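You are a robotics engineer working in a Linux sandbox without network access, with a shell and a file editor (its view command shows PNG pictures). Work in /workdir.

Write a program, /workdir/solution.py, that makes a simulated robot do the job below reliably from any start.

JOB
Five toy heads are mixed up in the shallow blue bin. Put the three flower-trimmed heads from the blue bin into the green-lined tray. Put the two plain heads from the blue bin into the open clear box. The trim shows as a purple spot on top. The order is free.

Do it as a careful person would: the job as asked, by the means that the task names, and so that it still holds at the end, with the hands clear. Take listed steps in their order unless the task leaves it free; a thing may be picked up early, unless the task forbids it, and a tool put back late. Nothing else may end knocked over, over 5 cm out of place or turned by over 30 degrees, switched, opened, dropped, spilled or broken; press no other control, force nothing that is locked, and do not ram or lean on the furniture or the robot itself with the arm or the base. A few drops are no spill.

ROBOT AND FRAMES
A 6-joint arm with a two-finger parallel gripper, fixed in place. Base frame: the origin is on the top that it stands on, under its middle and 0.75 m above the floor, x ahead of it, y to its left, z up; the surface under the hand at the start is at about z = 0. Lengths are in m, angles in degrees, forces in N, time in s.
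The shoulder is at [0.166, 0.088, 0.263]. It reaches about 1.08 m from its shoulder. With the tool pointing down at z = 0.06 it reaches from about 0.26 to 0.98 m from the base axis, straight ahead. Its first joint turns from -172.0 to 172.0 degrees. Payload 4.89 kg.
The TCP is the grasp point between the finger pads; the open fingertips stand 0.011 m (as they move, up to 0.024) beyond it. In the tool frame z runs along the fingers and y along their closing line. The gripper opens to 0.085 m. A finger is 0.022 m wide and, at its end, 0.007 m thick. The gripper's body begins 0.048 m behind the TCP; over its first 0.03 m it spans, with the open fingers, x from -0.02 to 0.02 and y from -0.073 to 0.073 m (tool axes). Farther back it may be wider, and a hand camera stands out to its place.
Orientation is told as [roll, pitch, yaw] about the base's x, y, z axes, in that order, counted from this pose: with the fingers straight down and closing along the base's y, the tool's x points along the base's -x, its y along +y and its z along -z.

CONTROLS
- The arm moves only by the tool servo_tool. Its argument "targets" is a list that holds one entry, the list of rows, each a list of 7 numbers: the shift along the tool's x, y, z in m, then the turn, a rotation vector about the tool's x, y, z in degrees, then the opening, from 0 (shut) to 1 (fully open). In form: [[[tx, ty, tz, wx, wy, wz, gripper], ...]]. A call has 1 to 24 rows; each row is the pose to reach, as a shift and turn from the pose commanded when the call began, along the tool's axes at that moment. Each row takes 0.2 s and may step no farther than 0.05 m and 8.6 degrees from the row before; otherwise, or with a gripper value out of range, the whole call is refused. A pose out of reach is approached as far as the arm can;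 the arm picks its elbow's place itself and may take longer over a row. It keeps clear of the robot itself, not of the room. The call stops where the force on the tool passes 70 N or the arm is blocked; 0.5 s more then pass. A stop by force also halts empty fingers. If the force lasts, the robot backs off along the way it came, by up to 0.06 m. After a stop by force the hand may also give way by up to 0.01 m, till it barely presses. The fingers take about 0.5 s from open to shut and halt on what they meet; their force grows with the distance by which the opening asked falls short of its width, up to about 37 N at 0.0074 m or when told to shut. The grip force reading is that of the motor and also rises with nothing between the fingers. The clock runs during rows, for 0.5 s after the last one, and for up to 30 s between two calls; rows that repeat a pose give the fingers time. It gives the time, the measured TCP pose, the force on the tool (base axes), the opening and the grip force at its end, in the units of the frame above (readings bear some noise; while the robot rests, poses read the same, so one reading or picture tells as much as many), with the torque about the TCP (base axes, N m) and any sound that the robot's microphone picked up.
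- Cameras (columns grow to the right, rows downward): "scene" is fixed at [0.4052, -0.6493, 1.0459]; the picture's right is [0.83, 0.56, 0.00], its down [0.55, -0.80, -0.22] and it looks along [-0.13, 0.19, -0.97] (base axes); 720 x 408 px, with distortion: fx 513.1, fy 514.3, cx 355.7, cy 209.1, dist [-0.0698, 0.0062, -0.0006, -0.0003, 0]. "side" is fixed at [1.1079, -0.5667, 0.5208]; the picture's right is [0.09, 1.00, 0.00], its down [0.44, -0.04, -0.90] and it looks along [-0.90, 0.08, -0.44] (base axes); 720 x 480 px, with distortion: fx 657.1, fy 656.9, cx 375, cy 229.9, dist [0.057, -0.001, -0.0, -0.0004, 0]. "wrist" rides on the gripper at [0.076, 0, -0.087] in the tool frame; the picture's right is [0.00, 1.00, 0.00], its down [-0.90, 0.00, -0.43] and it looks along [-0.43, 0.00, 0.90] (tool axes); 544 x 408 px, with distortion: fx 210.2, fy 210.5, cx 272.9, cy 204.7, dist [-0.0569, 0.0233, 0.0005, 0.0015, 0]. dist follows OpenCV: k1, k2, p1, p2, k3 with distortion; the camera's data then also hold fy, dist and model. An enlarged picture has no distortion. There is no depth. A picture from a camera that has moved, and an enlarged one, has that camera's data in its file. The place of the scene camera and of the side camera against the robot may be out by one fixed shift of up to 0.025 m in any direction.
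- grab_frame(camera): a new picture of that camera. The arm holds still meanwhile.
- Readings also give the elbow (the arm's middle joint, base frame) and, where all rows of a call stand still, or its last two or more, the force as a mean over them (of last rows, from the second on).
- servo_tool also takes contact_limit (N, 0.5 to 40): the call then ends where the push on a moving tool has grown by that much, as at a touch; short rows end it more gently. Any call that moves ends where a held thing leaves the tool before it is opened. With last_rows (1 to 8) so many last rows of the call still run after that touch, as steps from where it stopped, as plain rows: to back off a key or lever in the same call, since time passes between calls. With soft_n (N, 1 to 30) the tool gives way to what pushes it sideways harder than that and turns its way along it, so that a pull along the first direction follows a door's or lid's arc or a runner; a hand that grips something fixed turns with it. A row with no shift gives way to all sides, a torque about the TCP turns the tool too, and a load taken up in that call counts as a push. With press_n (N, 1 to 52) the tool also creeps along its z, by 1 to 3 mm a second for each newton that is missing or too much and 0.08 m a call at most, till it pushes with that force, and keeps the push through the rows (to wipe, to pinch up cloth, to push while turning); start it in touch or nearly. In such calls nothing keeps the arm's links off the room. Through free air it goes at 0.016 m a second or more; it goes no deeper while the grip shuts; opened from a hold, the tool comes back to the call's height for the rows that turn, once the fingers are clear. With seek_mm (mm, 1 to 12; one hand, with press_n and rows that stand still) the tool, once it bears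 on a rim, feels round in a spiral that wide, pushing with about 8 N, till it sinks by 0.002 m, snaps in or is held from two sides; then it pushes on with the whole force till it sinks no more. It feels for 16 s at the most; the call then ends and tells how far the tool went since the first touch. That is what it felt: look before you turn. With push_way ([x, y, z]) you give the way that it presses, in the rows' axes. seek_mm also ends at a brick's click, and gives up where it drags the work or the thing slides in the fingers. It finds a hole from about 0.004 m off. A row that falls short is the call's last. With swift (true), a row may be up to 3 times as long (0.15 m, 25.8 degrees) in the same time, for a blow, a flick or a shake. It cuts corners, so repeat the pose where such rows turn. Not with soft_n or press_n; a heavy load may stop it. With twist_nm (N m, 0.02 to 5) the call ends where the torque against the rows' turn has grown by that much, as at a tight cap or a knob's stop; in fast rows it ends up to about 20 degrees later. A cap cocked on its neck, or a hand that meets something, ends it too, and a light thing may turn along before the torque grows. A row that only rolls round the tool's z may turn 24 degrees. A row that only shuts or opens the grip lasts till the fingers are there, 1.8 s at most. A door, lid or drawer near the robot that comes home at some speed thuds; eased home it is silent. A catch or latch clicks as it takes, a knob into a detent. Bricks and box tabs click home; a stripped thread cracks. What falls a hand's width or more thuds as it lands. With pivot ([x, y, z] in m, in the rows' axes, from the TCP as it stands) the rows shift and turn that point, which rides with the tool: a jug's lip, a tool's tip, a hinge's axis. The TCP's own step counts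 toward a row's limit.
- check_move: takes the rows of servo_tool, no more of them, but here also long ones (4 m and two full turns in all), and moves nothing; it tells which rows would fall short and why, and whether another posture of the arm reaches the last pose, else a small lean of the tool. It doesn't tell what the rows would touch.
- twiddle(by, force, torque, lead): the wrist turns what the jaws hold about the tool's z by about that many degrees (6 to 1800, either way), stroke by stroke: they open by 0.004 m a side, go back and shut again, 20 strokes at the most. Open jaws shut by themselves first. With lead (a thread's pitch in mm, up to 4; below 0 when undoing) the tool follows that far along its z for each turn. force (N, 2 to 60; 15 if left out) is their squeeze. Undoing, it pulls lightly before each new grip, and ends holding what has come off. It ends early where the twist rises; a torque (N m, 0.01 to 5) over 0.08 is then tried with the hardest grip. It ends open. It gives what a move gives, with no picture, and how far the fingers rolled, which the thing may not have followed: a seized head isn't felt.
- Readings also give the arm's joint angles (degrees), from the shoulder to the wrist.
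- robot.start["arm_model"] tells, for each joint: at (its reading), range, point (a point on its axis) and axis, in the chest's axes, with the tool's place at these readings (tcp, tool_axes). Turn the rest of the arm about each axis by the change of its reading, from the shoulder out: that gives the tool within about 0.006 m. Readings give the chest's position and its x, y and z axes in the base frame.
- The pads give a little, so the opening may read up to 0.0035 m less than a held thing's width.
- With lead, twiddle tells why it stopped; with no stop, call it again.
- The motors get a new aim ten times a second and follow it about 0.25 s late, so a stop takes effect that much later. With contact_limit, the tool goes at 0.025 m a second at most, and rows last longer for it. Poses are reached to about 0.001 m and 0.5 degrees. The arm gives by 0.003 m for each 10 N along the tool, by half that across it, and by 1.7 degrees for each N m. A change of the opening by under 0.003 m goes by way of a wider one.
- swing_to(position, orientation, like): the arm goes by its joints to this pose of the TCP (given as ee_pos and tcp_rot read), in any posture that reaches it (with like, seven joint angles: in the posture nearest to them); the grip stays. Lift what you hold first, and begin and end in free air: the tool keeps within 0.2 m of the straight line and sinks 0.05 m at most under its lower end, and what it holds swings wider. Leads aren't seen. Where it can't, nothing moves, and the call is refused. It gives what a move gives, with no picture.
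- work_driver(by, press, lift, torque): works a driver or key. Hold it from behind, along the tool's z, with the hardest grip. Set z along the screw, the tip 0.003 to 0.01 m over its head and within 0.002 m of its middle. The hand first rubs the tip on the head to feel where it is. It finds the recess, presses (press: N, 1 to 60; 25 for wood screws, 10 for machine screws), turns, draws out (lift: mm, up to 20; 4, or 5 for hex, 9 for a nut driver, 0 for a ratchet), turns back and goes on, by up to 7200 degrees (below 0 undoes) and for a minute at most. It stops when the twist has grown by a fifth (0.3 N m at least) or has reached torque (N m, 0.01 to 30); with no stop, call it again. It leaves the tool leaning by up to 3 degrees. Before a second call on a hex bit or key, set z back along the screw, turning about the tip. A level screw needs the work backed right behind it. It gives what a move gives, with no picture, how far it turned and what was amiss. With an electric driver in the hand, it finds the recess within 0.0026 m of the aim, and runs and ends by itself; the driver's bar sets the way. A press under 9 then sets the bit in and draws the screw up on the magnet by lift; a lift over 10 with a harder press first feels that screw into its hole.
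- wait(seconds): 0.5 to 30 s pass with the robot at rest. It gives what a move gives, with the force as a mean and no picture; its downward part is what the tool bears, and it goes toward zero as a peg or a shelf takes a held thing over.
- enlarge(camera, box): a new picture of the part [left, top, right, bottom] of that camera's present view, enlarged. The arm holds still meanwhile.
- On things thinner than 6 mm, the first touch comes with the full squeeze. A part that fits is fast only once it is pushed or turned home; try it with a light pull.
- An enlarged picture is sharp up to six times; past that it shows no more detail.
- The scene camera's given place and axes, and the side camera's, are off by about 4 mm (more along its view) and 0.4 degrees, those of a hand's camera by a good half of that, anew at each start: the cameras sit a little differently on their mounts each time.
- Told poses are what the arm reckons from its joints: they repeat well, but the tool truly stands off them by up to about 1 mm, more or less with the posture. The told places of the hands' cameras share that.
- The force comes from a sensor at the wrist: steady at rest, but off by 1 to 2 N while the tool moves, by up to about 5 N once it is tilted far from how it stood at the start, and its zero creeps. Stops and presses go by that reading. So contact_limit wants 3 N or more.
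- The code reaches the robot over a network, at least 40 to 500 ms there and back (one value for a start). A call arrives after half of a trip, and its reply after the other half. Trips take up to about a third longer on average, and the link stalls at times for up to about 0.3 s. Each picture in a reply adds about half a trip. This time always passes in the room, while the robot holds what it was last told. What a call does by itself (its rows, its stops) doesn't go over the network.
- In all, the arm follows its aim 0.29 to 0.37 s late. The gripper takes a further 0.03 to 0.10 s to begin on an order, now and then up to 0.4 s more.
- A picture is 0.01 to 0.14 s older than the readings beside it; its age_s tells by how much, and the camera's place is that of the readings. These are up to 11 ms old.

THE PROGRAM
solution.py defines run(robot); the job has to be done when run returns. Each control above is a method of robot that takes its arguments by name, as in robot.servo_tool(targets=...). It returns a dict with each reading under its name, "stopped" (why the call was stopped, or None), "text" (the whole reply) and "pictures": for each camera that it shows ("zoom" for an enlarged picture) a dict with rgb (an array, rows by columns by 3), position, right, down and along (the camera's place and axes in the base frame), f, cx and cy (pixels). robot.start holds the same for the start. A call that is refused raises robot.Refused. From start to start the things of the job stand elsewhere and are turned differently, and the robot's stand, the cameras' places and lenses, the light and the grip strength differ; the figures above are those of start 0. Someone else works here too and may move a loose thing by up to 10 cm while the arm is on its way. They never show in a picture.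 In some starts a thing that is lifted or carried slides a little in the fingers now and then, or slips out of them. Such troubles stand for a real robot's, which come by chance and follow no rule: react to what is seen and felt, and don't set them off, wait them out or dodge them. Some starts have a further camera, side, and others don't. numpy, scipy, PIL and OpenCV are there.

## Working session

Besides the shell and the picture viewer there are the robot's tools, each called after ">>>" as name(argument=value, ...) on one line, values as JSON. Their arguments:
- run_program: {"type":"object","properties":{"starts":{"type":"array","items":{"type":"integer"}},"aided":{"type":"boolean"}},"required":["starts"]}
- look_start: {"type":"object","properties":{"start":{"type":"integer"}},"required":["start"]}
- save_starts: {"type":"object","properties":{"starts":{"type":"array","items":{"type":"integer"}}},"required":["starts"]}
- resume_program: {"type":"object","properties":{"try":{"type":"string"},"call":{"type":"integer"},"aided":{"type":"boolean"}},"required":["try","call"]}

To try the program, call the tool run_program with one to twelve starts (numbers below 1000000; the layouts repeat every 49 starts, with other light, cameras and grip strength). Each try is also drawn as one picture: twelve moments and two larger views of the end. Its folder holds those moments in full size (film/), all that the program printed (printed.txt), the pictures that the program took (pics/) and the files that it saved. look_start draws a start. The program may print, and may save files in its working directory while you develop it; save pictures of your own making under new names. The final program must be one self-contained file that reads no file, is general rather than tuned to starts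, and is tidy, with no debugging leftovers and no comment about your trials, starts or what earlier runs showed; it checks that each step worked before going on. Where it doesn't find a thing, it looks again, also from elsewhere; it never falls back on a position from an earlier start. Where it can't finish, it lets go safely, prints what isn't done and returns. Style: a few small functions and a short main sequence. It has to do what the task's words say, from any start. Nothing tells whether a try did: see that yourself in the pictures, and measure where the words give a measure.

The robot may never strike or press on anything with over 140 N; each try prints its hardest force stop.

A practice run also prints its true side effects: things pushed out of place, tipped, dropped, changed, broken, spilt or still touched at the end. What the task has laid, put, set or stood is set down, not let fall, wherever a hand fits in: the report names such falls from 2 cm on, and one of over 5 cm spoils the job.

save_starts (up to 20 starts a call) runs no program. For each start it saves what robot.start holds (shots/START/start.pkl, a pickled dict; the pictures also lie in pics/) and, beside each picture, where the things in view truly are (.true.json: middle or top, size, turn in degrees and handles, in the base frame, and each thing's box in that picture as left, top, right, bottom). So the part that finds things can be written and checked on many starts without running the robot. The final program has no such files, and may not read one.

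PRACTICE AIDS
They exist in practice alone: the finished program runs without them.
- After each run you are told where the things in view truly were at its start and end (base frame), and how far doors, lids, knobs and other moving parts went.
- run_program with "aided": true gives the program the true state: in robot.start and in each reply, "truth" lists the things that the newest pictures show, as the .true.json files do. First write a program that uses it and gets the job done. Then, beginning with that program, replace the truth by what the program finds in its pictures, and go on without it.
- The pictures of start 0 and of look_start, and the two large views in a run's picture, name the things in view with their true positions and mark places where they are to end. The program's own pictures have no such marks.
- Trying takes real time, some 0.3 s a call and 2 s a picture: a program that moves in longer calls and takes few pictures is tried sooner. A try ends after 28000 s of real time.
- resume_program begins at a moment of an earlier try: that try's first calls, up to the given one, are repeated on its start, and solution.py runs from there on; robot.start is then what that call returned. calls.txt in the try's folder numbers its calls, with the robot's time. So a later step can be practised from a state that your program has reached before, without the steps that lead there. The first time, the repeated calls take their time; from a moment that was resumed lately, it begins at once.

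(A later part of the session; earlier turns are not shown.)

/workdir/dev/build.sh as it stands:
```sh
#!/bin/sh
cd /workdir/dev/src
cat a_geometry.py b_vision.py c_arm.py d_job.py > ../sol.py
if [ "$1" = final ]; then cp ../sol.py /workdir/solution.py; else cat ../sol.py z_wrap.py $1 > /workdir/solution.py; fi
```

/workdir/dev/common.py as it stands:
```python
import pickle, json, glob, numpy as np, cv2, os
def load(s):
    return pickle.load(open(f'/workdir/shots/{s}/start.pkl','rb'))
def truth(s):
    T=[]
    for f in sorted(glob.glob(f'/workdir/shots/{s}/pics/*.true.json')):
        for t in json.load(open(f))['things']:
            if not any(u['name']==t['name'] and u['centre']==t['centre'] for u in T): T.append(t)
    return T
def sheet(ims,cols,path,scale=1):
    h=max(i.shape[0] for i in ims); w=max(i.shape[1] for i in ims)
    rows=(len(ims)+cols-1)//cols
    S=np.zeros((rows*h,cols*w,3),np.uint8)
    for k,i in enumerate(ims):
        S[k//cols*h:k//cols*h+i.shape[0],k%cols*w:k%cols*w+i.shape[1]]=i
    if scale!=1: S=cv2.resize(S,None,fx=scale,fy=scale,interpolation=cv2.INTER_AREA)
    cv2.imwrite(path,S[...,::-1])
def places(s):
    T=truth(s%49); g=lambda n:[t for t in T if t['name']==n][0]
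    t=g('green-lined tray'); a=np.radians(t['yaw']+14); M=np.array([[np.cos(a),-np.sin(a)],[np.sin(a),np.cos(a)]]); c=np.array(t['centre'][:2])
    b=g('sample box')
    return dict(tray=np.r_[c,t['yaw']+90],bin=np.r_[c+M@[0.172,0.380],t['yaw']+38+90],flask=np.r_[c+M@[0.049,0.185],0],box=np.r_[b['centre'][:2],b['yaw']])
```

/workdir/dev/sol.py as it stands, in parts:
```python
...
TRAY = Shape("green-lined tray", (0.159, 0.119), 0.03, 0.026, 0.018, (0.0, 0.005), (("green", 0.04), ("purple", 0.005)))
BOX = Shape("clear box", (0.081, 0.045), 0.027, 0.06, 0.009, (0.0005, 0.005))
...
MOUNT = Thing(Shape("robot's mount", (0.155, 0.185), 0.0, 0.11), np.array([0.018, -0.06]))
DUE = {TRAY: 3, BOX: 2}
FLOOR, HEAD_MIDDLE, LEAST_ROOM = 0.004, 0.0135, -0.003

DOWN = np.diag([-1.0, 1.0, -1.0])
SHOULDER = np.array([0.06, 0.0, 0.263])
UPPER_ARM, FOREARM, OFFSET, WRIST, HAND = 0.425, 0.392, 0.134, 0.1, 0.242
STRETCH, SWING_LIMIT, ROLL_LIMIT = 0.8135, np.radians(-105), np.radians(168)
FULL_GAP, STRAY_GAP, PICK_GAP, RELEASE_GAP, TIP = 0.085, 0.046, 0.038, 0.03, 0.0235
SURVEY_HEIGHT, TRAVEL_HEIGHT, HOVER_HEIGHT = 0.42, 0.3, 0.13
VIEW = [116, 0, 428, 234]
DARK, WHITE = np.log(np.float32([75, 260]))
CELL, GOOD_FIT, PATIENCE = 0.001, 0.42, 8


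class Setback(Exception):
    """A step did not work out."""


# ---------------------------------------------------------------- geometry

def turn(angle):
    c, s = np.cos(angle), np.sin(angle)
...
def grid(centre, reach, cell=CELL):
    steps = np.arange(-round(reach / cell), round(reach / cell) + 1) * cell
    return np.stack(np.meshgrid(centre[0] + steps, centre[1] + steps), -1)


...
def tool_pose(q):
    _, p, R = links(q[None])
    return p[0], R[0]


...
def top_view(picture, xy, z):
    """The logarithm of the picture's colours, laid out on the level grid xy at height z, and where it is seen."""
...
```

```bash
cd /workdir/dev; cat src/z_wrap.py src/x_move.py; cat r1.py; cat r2.py; ls ../runs/021_start242; cat ../runs/021_start242/printed.txt
```

```text
# ---- development wrapper
import pickle as _pickle, sys as _sys, time as _time, traceback as _tb
_run, _LOG, _K = run, [], {}
def _stack():
    f, out = _sys._getframe(2), []
    while f:
        if f.f_globals is globals() and not f.f_code.co_name.startswith(('_', '<')) and f.f_code.co_name != 'run':
            v = f.f_locals.get('shape') or getattr(f.f_locals.get('guess'), 'shape', None)
            out.append(f.f_code.co_name + (':' + v.name.split()[-1] if isinstance(v, Shape) else ''))
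        f = f.f_back
    return '/'.join(out[::-1])
class _Spy:
    def __init__(self, robot): self.r, self.start, self.Refused, self.t = robot, robot.start, robot.Refused, 0
    def __getattr__(self, name):
        def _call(**k):
            r = getattr(self.r, name)(**k); self.t = r.get('time_s', self.t); tag = _stack()
            if name == 'servo_tool':
                _LOG.append(('move', tag, {x: r[x] for x in ('ee_pos', 'tcp_rot', 'finger_gap', 'contact_force', 'stopped', 'time_s')}, r['text'] if r['stopped'] else ''))
                if r['stopped'] and 'reach_down' not in tag: print('  stop', tag, r['ee_pos'], r['finger_gap'], r['stopped'][:70], self.t)
            else:
                pic = dict(next(iter(r['pictures'].values()))); _LOG.append(('pic', tag, pic, r.get('truth'), self.t))
                for t in r.get('truth') or []:
                    if t['name'] in ('green-lined tray', 'sample box', 'shallow bin', 'vacuum flask'):
                        o = _K.get(t['name'])
                        if o and np.linalg.norm(np.subtract(o, t['centre'])) > 0.004 and not (t['name'] == 'shallow bin' and _JOB[0].drawn.any()): print('  MOVED', t['name'], o, t['centre'], tag, self.t)
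                        _K[t['name']] = t['centre']
            return r
        return _call
_JOB = []
_init = Job.__init__
def _job_init(self, robot): _JOB.append(self); _init(self, robot)
Job.__init__ = _job_init
_look = Arm.look
def _look_logged(self, *a, **k):
    p = _look(self, *a, **k); _LOG[-1][2]['position'] = p['position']; return p
Arm.look = _look_logged
_inspect = inspect
def inspect(arm, guess):
    t = _inspect(arm, guess)
    if t is None or 'look_at' in _stack(): print('  inspect', guess.shape.name, guess.xy.round(3), round(float(guess.fit), 2), t and (t.xy.round(3), round(float(t.fit), 2)))
    return t
_refine, _best = refine, best_posture
def refine(thing, pictures):
    t = _refine(thing, pictures); _LOG.append(('fit', thing.shape.name, float(t.fit), t.xy, t.yaw, len(pictures), _sys._getframe(1).f_code.co_name))
    return t
def best_posture(*a, **k):
    q, room = _best(*a, **k); _LOG.append(('plan', q, room)); return q, room
def run(robot):
    spy = _Spy(robot); t0 = _time.process_time()
    try: _run(spy)
    except Exception: print(_tb.format_exc()[-500:])
    print('t %.0f cpu %.0f pics %d drawn %d' % (spy.t, _time.process_time() - t0, sum(l[0] == 'pic' for l in _LOG), sum(l[1].endswith('shift_bin/move/send') for l in _LOG if l[0] == 'move')))
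    _pickle.dump(_LOG, open('log.pkl', 'wb'))

# ---- moved things
_sort = Job.sort_heads
def _sort_moved(self):
    arm, box = self.arm, self.things[BOX]
    rng = np.random.default_rng(int(arm.robot.start['pictures']['scene']['rgb'].sum()))
    xy = grid(box.xy, 0.25, 0.004)
    extra = [Thing(Shape('bag', (0.035, 0.035), 0.03, 0.05), self.things[FLASK].xy + turn(self.things[TRAY].yaw - np.radians(76) if np.cos(self.things[TRAY].yaw - np.radians(76)) > 0 else self.things[TRAY].yaw + np.radians(104)) @ [-0.117, 0.1])]
    taken = xy[np.min([rim_distance(t, xy) for t in self.obstacles(without=BOX) + extra], 0) < 0.01]
    for _ in range(200):
        step = turn(rng.uniform(0, 7)) @ [rng.uniform(0.04, 0.09), 0]
        if (rim_distance(box, taken - step) > 0).all() and np.linalg.norm(box.xy + step) < 0.93 and (box.xy + step)[0] > 0.15: break
    p = np.tile(np.r_[box.xy + near_side(box) * 0.042, BOX.top + 0.004], (2, 1))
    goal, room = best_posture(p, attitudes([box.yaw, box.yaw + np.pi]), 0.03, self.obstacles(without=BOX))
    arm.grip(0.03); arm.reach_down(goal, 0.01); arm.grip(0.0005); p, R = arm.pose()
    arm.move(posture(p + np.r_[step, 0], R), contact_limit=15); arm.grip(0.03); arm.rise()
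    print('  dragged box', step.round(3))
    for shape in (TRAY, BIN):
        t = self.things[shape]; d = turn(t.yaw + rng.choice([0, np.pi, 1.0, 2.5])) @ [rng.uniform(0.02, 0.1), 0]
        self.things[shape] = t._replace(xy=t.xy + d, yaw=t.yaw + rng.choice([0, 0.2])); print('  fooled', shape.name, d.round(3))
    _sort(self)
Job.sort_heads = _sort_moved
import sys,pickle
from sol import *
from common import *
for d in sorted(glob.glob('/workdir/runs/'+sys.argv[1]+'*')):
    L=pickle.load(open(d+'/log.pkl','rb')); print(d[-12:]); q=None
    for i,l in enumerate(L):
        if l[0]=='plan' and l[1] is not None: q,room=l[1],l[2]
        if l[0]=='move' and 'set_down/reach_down' in l[1] and (i+1==len(L) or 'reach_down' not in str(L[i+1][1])):
            p,R=tool_pose(q); s=l[2]
            print('   ',l[1].split('/')[2],'goal',np.round(p,3),'short %.4f'%(s['ee_pos'][2]-p[2]),'lean %.0f'%np.degrees(np.arccos(-R[2,2])),'room %.3f'%room,'F',s['contact_force'],'gap',s['finger_gap'],'stop' if s['stopped'] else '')
        if l[0]=='move' and 'grasp/reach_down' in l[1] and l[2]['stopped']: print('    grasp stop',l[2])
    print('    low fits',[(l[1][-4:],round(l[2],2)) for l in L if l[0]=='fit' and l[6]=='look_at' and l[2]<0.62])
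import sys,pickle
from sol import *
from common import *
ims=[]
for d in sorted(sum([glob.glob('/workdir/runs/'+a+'*') for a in sys.argv[2:]],[])):
    L=pickle.load(open(d+'/log.pkl','rb')); q=None
    for i,l in enumerate(L):
        if l[0]=='plan' and l[1] is not None: q,room=l[1],l[2]
        if l[0]=='pic': pic=l[2]
        if l[0]=='move' and 'put_in_tray/set_down/reach_down' in l[1] and (i+1==len(L) or 'reach_down' not in str(L[i+1][1])):
            p,R=tool_pose(q); s=l[2]; short=s['ee_pos'][2]-p[2]
            if short<float(sys.argv[1]): continue
            c=(p+R@[0,0,0.0165])[:2]; cell=0.0003; xy=grid(c,0.05,cell)
            after=next(m[2] for m in L[i:] if m[0]=='pic')
            for pc in (pic,after):
                v,_=top_view(pc,xy,HEAD_MIDDLE); im=np.clip((np.exp(v)-15)*1.4,0,255).astype(np.uint8).copy()
                px=lambda w:tuple(int(t) for t in np.round((w[:2]-xy[0,0])/cell))
                g=s['finger_gap']/2
                for b in(-1,1):
                    P=[p+R@[a*0.011,b*y,TIP] for a,y in((-1,g),(1,g),(1,g+0.007),(-1,g+0.007))]
                    cv2.polylines(im,[np.array([px(w) for w in P])],True,(255,0,0),1)
                cv2.circle(im,px(c),int(0.012/cell),(255,255,0),1)
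                cv2.putText(im,'%s %.4f'%(d[-4:],short),(4,14),0,0.5,(255,255,255),1)
                ims.append(im)
sheet(ims,4,'/workdir/dev/r2.png')
calls.txt
film
film.png
log.pkl
pics
printed.txt
solution.py
  dragged box [-0.021 -0.079]
  fooled green-lined tray [0.022 0.09 ]
  fooled blue bin [-0.026  0.06 ]
  MOVED sample box [0.181, -0.432, 0.03] [0.159, -0.509, 0.03] sort_heads/attempt/fetch/bin_heads/look_at:bin/look 156.4
  inspect blue bin [ 0.503 -0.288] 0.7 (array([ 0.529, -0.349]), 0.64)
  inspect green-lined tray [ 0.379 -0.639] 0.82 (array([ 0.357, -0.73 ]), 0.68)
  inspect clear box [ 0.181 -0.434] 0.67 (array([ 0.158, -0.511]), 0.63)
Setback: something was in the way
Setback: something was in the way
Setback: something was in the way
Setback: something was in the way
All five heads are sorted.
t 554 cpu 39 pics 51 drawn 0
```

```bash
cd /workdir/dev; cat > r7.py <<'E'
import sys,pickle
from sol import *
from common import *
for d in sorted(sum([glob.glob('/workdir/runs/'+a+'*') for a in sys.argv[1:]],[])):
    L=pickle.load(open(d+'/log.pkl','rb')); print(d[-14:]); q=None
    for i,l in enumerate(L):
        if l[0]=='plan' and l[1] is not None: q,room=l[1],l[2]
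        if l[0]=='move' and l[2]['stopped']:
            p,R=tool_pose(q); s=l[2]
            print('   ',i,l[1].replace('sort_heads/attempt/','').replace('/move/send',''),'goal',np.round(p,3),'at',s['ee_pos'],'short %.4f'%(s['ee_pos'][2]-p[2]),'lean %.0f'%np.degrees(np.arccos(-R[2,2])),'room %.3f'%room,'F',s['contact_force'],s['stopped'][:60],s['time_s'])
E
python3 r7.py 021_start242 021_start244 021_start247 021_start248
```

```text
s/021_start242
    175 deliver:tray/set_down/reach_down goal [ 0.436 -0.744  0.029] at [0.4361, -0.7437, 0.0301] short 0.0013 lean 10 room 0.011 F [0.2, 0.5, 0.7] stopped in row 5: the force on the tool changed by as much a 288.9
    204 deliver:tray/set_down/reach_down goal [ 0.427 -0.795  0.029] at [0.4268, -0.7945, 0.0301] short 0.0013 lean 10 room 0.013 F [-0.1, 0.3, 1.5] stopped in row 5: the force on the tool changed by as much a 349.7
    267 deliver:box/set_down/reach_down goal [ 0.145 -0.527  0.029] at [0.1449, -0.5268, 0.0824] short 0.0534 lean 0 room 0.008 F [0.2, -0.4, 0.0] stopped in row 3: the force on the tool passed its limit at  468.7
    276 deliver:box/set_down/reach_down goal [ 0.166 -0.53   0.029] at [0.1657, -0.53, 0.0874] short 0.0584 lean 0 room 0.008 F [0.0, 0.2, 0.1] stopped in row 3: the force on the tool changed by as much a 487.5
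    285 deliver:box/set_down/reach_down goal [ 0.145 -0.527  0.029] at [0.1446, -0.5281, 0.0827] short 0.0537 lean 0 room 0.008 F [0.4, 0.4, 0.0] stopped in row 3: the force on the tool changed by as much a 506.4
    294 deliver:box/set_down/reach_down goal [ 0.166 -0.53   0.029] at [0.1659, -0.5301, 0.0849] short 0.0559 lean nan room 0.008 F [0.5, 0.6, -0.2] stopped in row 3: the force on the tool changed by as much a 524.0
    303 deliver:box/set_down/reach_down goal [ 0.152 -0.49   0.029] at [0.1515, -0.4894, 0.0294] short 0.0004 lean nan room 0.008 F [0.1, 0.1, 1.1] stopped in row 5: the force on the tool changed by as much a 543.7
s/021_start244
    217 deliver:tray/set_down/reach_down goal [ 0.574 -0.51   0.03 ] at [0.5742, -0.5101, 0.049] short 0.0185 lean 10 room 0.019 F [0.0, -0.3, 0.9] stopped in row 5: the force on the tool changed by as much a 352.8
    226 deliver:tray/set_down/reach_down goal [ 0.45  -0.417  0.031] at [0.4494, -0.4165, 0.0483] short 0.0174 lean 9 room 0.011 F [0.7, 0.6, -0.5] stopped in row 5: the force on the tool changed by as much a 372.3
    235 deliver:tray/set_down/reach_down goal [ 0.622 -0.433  0.032] at [0.623, -0.4335, 0.0517] short 0.0202 lean 0 room 0.038 F [0.3, -0.3, 0.1] stopped in row 4: the force on the tool changed by as much a 392.2
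    244 deliver:tray/set_down/reach_down goal [ 0.585 -0.507  0.03 ] at [0.5845, -0.5058, 0.0467] short 0.0162 lean 10 room 0.015 F [-0.7, -0.5, -0.4] stopped in row 5: the force on the tool changed by as much a 409.4
    253 deliver:tray/set_down/reach_down goal [ 0.603 -0.488  0.03 ] at [0.6029, -0.4884, 0.0398] short 0.0095 lean 12 room 0.020 F [-0.6, -0.9, -0.5] stopped in row 5: the force on the tool changed by as much a 426.8
    318 deliver:box/set_down/reach_down goal [0.92  0.005 0.03 ] at [0.9201, 0.0048, 0.0311] short 0.0011 lean 0 room 0.009 F [0.3, 0.3, 0.6] stopped in row 5: the force on the tool changed by as much a 551.6
s/021_start247
    189 deliver:tray/set_down/reach_down goal [ 0.579 -0.511  0.03 ] at [0.5787, -0.51, 0.0312] short 0.0007 lean 10 room 0.016 F [-0.3, 0.1, 1.1] stopped in row 5: the force on the tool changed by as much a 333.7
s/021_start248
    139 deliver:tray/set_down/reach_down goal [ 0.545 -0.531  0.032] at [0.5442, -0.5314, 0.0335] short 0.0018 lean 10 room 0.013 F [-0.5, -0.7, 0.5] stopped in row 5: the force on the tool changed by as much a 224.3
    216 deliver:tray/set_down/reach_down goal [ 0.585 -0.48   0.032] at [0.5855, -0.4791, 0.0452] short 0.0132 lean 0 room 0.017 F [-1.0, -0.4, -0.2] stopped in row 5: the force on the tool changed by as much a 358.0/workdir/dev/r7.py:10: RuntimeWarning: invalid value encountered in arccos
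  print('   ',i,l[1].replace('sort_heads/attempt/','').replace('/move/send',''),'goal',np.round(p,3),'at',s['ee_pos'],'short %.4f'%(s['ee_pos'][2]-p[2]),'lean %.0f'%np.degrees(np.arccos(-R[2,2])),'room %.3f'%room,'F',s['contact_force'],s['stopped'][:60],s['time_s'])
```

```bash
cd /workdir/dev; cat > r8.py <<'E'
import sys,pickle
from sol import *
from common import *
d='/workdir/runs/'+sys.argv[1]
L=pickle.load(open(d+'/log.pkl','rb')); ims=[]
for i,l in enumerate(L):
    if l[0]=='fit' and l[1]=='clear box' and i>120: print(i,'fit',round(l[2],2),l[3].round(4),round(np.degrees(l[4]),1),l[5],l[6])
    if l[0]=='pic' and 'box' in l[1] and i>120:
        t=[t for t in (l[3] or []) if t['name']=='sample box']
        print(i,'pic',l[1],t and (t[0]['centre'],t[0].get('turn',t[0].get('yaw'))),l[4])
        c=np.array(t[0]['centre'][:2]) if t else None
        v,_=top_view(l[2],grid(c,0.12,0.0008),BOX.top); im=np.clip((np.exp(v)-15)*1.2,0,255).astype(np.uint8).copy()
        cv2.putText(im,str(i),(4,14),0,0.5,(255,0,0),1); ims.append(im)
sheet(ims,4,'/workdir/dev/r8.png')
E
python3 r8.py 021_start242; grep -n "" ../runs/021_start242/calls.txt | tail -60 | cut -c1-200
```

```text
225 pic sort_heads/attempt/deliver:box/look_at:box/look ([0.159, -0.509, 0.03], -98.0) 390.0
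226 fit 0.21 [ 0.182 -0.441] 82.0 1 look_at
228 pic sort_heads/attempt/deliver:box/look_at:box/inspect:box/inspect:box/look_twice/look ([0.159, -0.509, 0.03], -98.0) 394.7
231 pic sort_heads/attempt/deliver:box/look_at:box/inspect:box/inspect:box/look_twice/look ([0.159, -0.509, 0.03], -98.0) 404.4
232 fit 0.12 [ 0.186 -0.428] 81.5 2 <genexpr>
233 fit 0.63 [ 0.158 -0.511] 82.0 2 <genexpr>
234 fit 0.27 [ 0.303 -0.435] 20.0 2 <genexpr>
235 fit 0.27 [ 0.208 -0.343] 90.0 2 <genexpr>
237 pic sort_heads/attempt/deliver:box/look_at:box/look ([0.159, -0.509, 0.03], -98.0) 410.1
238 fit 0.61 [ 0.158 -0.51 ] 82.0 1 look_at
248 pic sort_heads/attempt/deliver:box/see_delivered:box/look_at:box/look ([0.159, -0.509, 0.03], -98.0) 432.4
249 fit 0.6 [ 0.158 -0.51 ] 81.5 1 look_at
262 pic sort_heads/attempt/deliver:box/look_at:box/look ([0.159, -0.509, 0.03], -98.0) 458.8
263 fit 0.59 [ 0.158 -0.51 ] 81.5 1 look_at
271 pic sort_heads/attempt/deliver:box/look_at:box/look ([0.159, -0.509, 0.03], -98.0) 476.4
272 fit 0.58 [ 0.159 -0.51 ] 81.5 1 look_at
280 pic sort_heads/attempt/deliver:box/look_at:box/look ([0.159, -0.509, 0.03], -98.0) 496.6
281 fit 0.61 [ 0.158 -0.51 ] 81.5 1 look_at
289 pic sort_heads/attempt/deliver:box/look_at:box/look ([0.159, -0.509, 0.03], -98.0) 514.2
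290 fit 0.6 [ 0.159 -0.51 ] 82.0 1 look_at
298 pic sort_heads/attempt/deliver:box/look_at:box/look ([0.159, -0.509, 0.03], -98.0) 531.7
299 fit 0.6 [ 0.159 -0.51 ] 82.0 1 look_at
309 pic sort_heads/attempt/deliver:box/see_delivered:box/look_at:box/look ([0.159, -0.509, 0.03], -98.0) 554.2
310 fit 0.62 [ 0.158 -0.511] 81.5 1 look_at
153:153 404.6 s enlarge
154:154 410.1 s servo_tool
155:155 410.3 s enlarge
156:156 414.5 s servo_tool
157:157 416.9 s servo_tool
158:158 421.8 s servo_tool
159:159 423.0 s servo_tool
160:160 424.1 s servo_tool
161:161 426.1 s servo_tool
162:162 428.4 s servo_tool
163:163 432.4 s servo_tool
164:164 432.6 s enlarge
165:165 437.4 s servo_tool
166:166 437.6 s enlarge
167:167 439.9 s servo_tool
168:168 441.4 s servo_tool
169:169 443.8 s servo_tool
170:170 448.6 s servo_tool
171:171 449.8 s servo_tool
172:172 451.6 s servo_tool
173:173 454.1 s servo_tool
174:174 458.8 s servo_tool
175:175 459.0 s enlarge
176:176 463.3 s servo_tool
177:177 465.7 s servo_tool
178:178 468.7 s servo_tool
179:179 470.1 s servo_tool
180:180 472.4 s servo_tool
181:181 476.4 s servo_tool
182:182 476.6 s enlarge
183:183 482.2 s servo_tool
184:184 484.6 s servo_tool
185:185 487.5 s servo_tool
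186:186 488.9 s servo_tool
187:187 491.2 s servo_tool
188:188 496.6 s servo_tool
189:189 496.8 s enlarge
190:190 501.0 s servo_tool
191:191 503.4 s servo_tool
192:192 506.4 s servo_tool
193:193 507.9 s servo_tool
194:194 510.2 s servo_tool
195:195 514.2 s servo_tool
196:196 514.5 s enlarge
197:197 518.7 s servo_tool
198:198 521.0 s servo_tool
199:199 524.0 s servo_tool
200:200 525.4 s servo_tool
201:201 527.7 s servo_tool
202:202 531.7 s servo_tool
203:203 531.9 s enlarge
204:204 536.1 s servo_tool
205:205 538.5 s servo_tool
206:206 543.7 s servo_tool
207:207 544.9 s servo_tool
208:208 546.1 s servo_tool
209:209 547.8 s servo_tool
210:210 550.2 s servo_tool
211:211 554.2 s servo_tool
212:212 554.4 s enlarge
```

View /workdir/dev/r8.png

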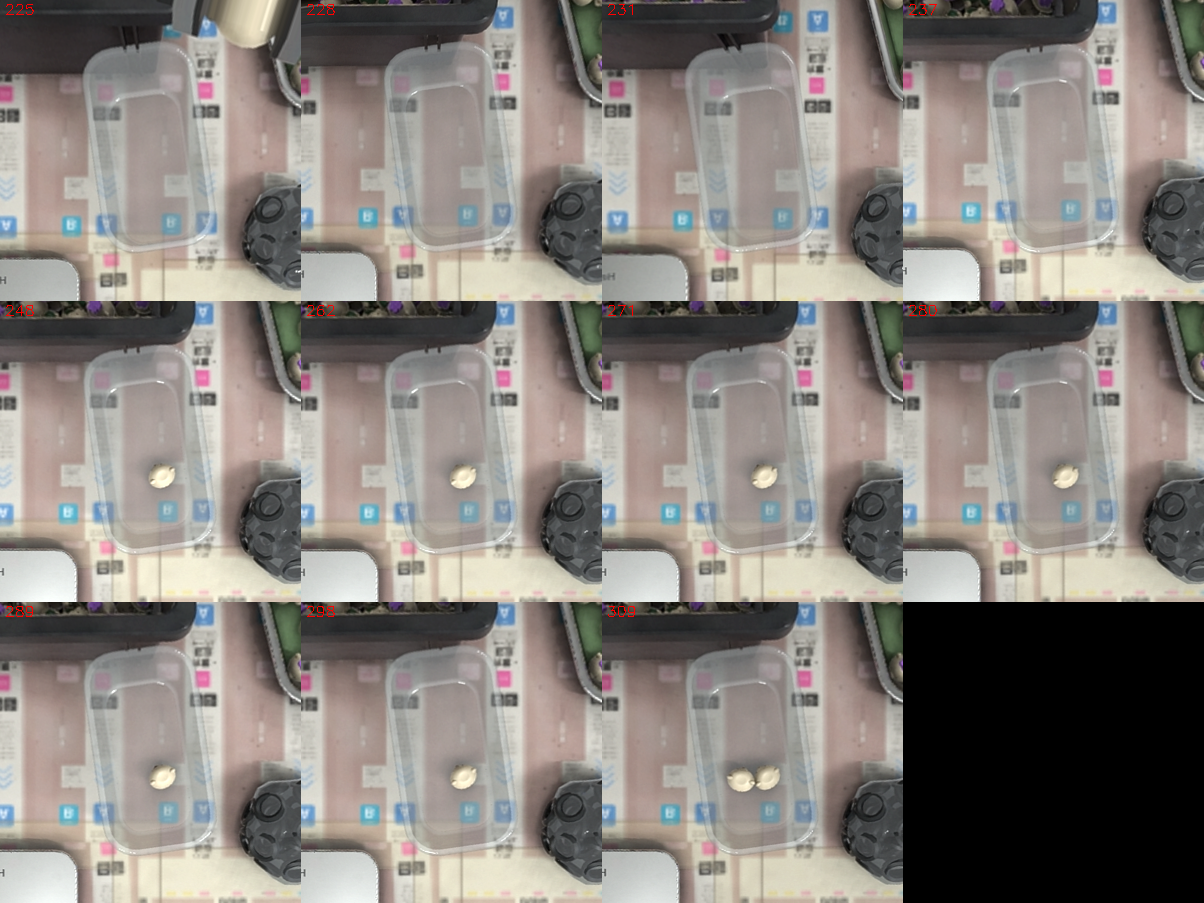

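```bash
cd /workdir/dev; sed -i "s#put_in_tray/set_down/reach_down#deliver:tray/set_down/reach_down#" r2.py; python3 r2.py 0.009 021_start244 021_start248; python3 - <<'E'
import pickle
L=pickle.load(open('/workdir/runs/021_start242/log.pkl','rb'))
print(L[267][3][:900])
E
```

```text
time_s: 468.7
ee_pos: [0.1449, -0.5268, 0.0824]
tcp_rot: [-0.6, -0.3, -8.6]
contact_force: [0.2, -0.4, 0.0]
ft_torque: [0.08, 0.03, -0.01]
finger_gap: 0.0212
gripper_force: 42.2
joint angles: [-95.5, 26.3, 0.0, 118.6, 145.4, 89.7, -86.9]
elbow: [0.0491, -0.1879, 0.644]
joints allow a turn about the tool's z of: [260.0, -80.0]
chest position: [0.0001, 0.0, 0.263]
chest axes: [[1.0, 0.0, 0.0], [0.0, 1.0, 0.0], [0.0, 0.0, 1.0]]
stops so far: 1, the hardest at 70 N
stopped in row 3: the force on the tool passed its limit at 70 N (the readings are from after the stop); the commanded pose is now the measured one
```

View /workdir/dev/r2.png

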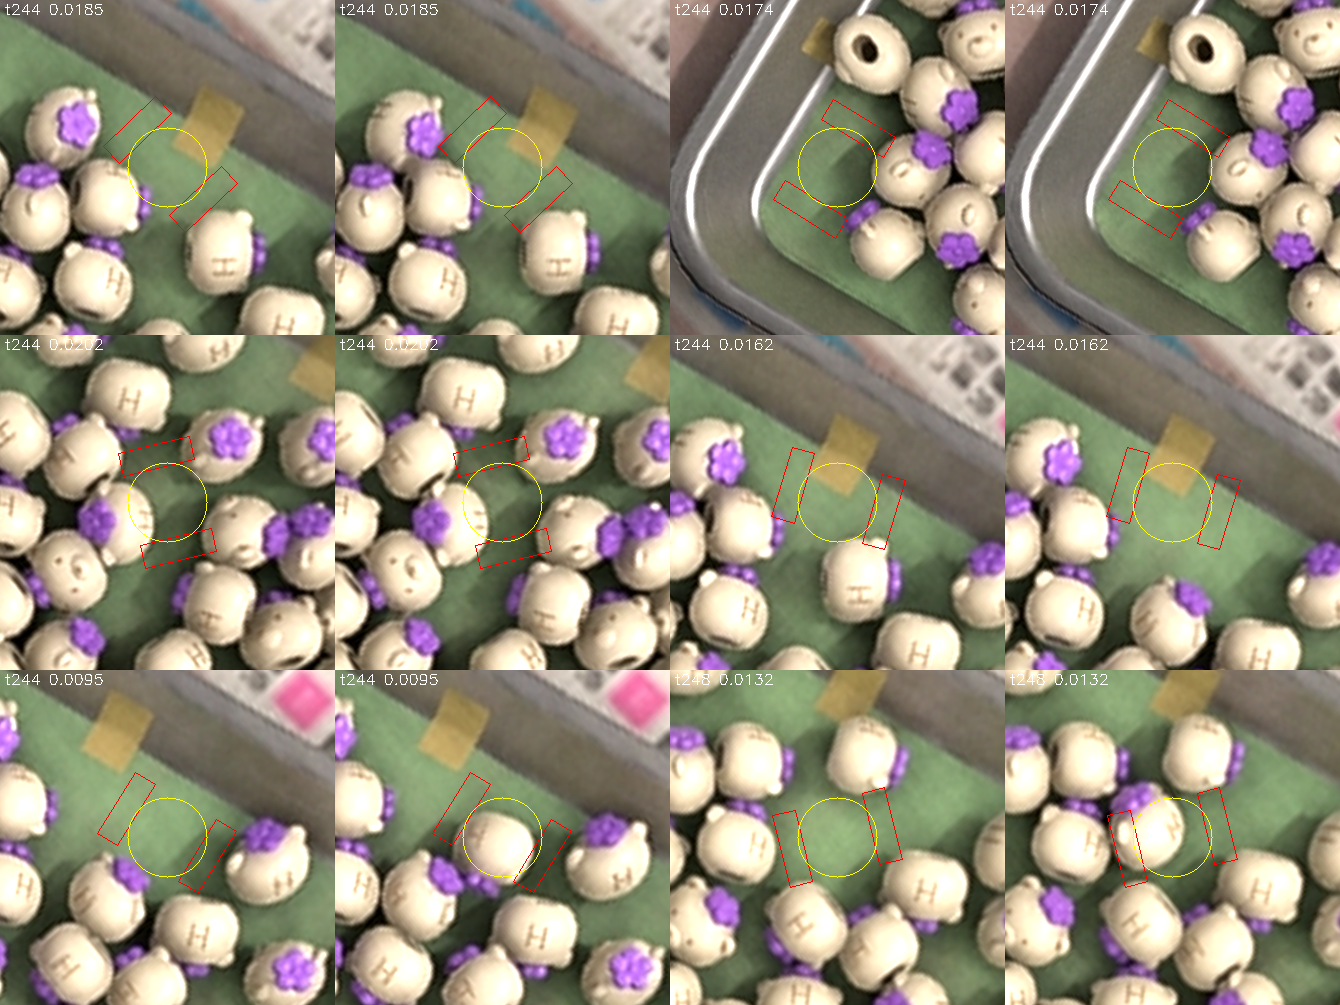

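```bash
cd /workdir/dev/src; python3 - <<'E'
s=open('a_geometry.py').read()
old=s[s.index('DUE = {TRAY'):s.index('class Setback')]
new='''DUE = {TRAY: 3, BOX: 2}
FLOOR, HEAD_MIDDLE = 0.004, 0.0135

# The arm, the gripper's openings and the hand's working heights.
DOWN = np.diag([-1.0, 1.0, -1.0])
SHOULDER = np.array([0.06, 0.0, 0.263])
UPPER_ARM, FOREARM, OFFSET, WRIST, HAND, TIP = 0.425, 0.392, 0.134, 0.1, 0.242, 0.0235
STRETCH, SWING_LIMIT, ROLL_LIMIT = 0.8135, np.radians(-105), np.radians(168)
FULL_GAP, STRAY_GAP, PICK_GAP, RELEASE_GAP = 0.085, 0.046, 0.038, 0.03
SURVEY_HEIGHT, TRAVEL_HEIGHT, HOVER_HEIGHT = 0.42, 0.3, 0.13

# The part of the wrist camera's view beyond the fingers, its useful brightness range and the cell of a top view.
VIEW = [116, 0, 428, 234]
DARK, WHITE = np.log(np.float32([75, 260]))
CELL = 0.001

# The least rim match that counts, the least modelled clearance that is tried and the setbacks that are put up with.
GOOD_FIT, LEAST_ROOM, PATIENCE = 0.42, -0.003, 14


'''
open('a_geometry.py','w').write(s.replace(old,new))
E
cd ..; ./build.sh; awk 'length>120' sol.py; python3 -m pyflakes sol.py 2>&1 | head; python3 -c "import sol"; cat common.py
```

```text
python3.13: No module named pyflakes
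import pickle, json, glob, numpy as np, cv2, os
def load(s):
    return pickle.load(open(f'/workdir/shots/{s}/start.pkl','rb'))
def truth(s):
    T=[]
    for f in sorted(glob.glob(f'/workdir/shots/{s}/pics/*.true.json')):
        for t in json.load(open(f))['things']:
            if not any(u['name']==t['name'] and u['centre']==t['centre'] for u in T): T.append(t)
    return T
def sheet(ims,cols,path,scale=1):
    h=max(i.shape[0] for i in ims); w=max(i.shape[1] for i in ims)
    rows=(len(ims)+cols-1)//cols
    S=np.zeros((rows*h,cols*w,3),np.uint8)
    for k,i in enumerate(ims):
        S[k//cols*h:k//cols*h+i.shape[0],k%cols*w:k%cols*w+i.shape[1]]=i
    if scale!=1: S=cv2.resize(S,None,fx=scale,fy=scale,interpolation=cv2.INTER_AREA)
    cv2.imwrite(path,S[...,::-1])
def places(s):
    T=truth(s%49); g=lambda n:[t for t in T if t['name']==n][0]
    t=g('green-lined tray'); a=np.radians(t['yaw']+14); M=np.array([[np.cos(a),-np.sin(a)],[np.sin(a),np.cos(a)]]); c=np.array(t['centre'][:2])
    b=g('sample box')
    return dict(tray=np.r_[c,t['yaw']+90],bin=np.r_[c+M@[0.172,0.380],t['yaw']+38+90],flask=np.r_[c+M@[0.049,0.185],0],box=np.r_[b['centre'][:2],b['yaw']])
```

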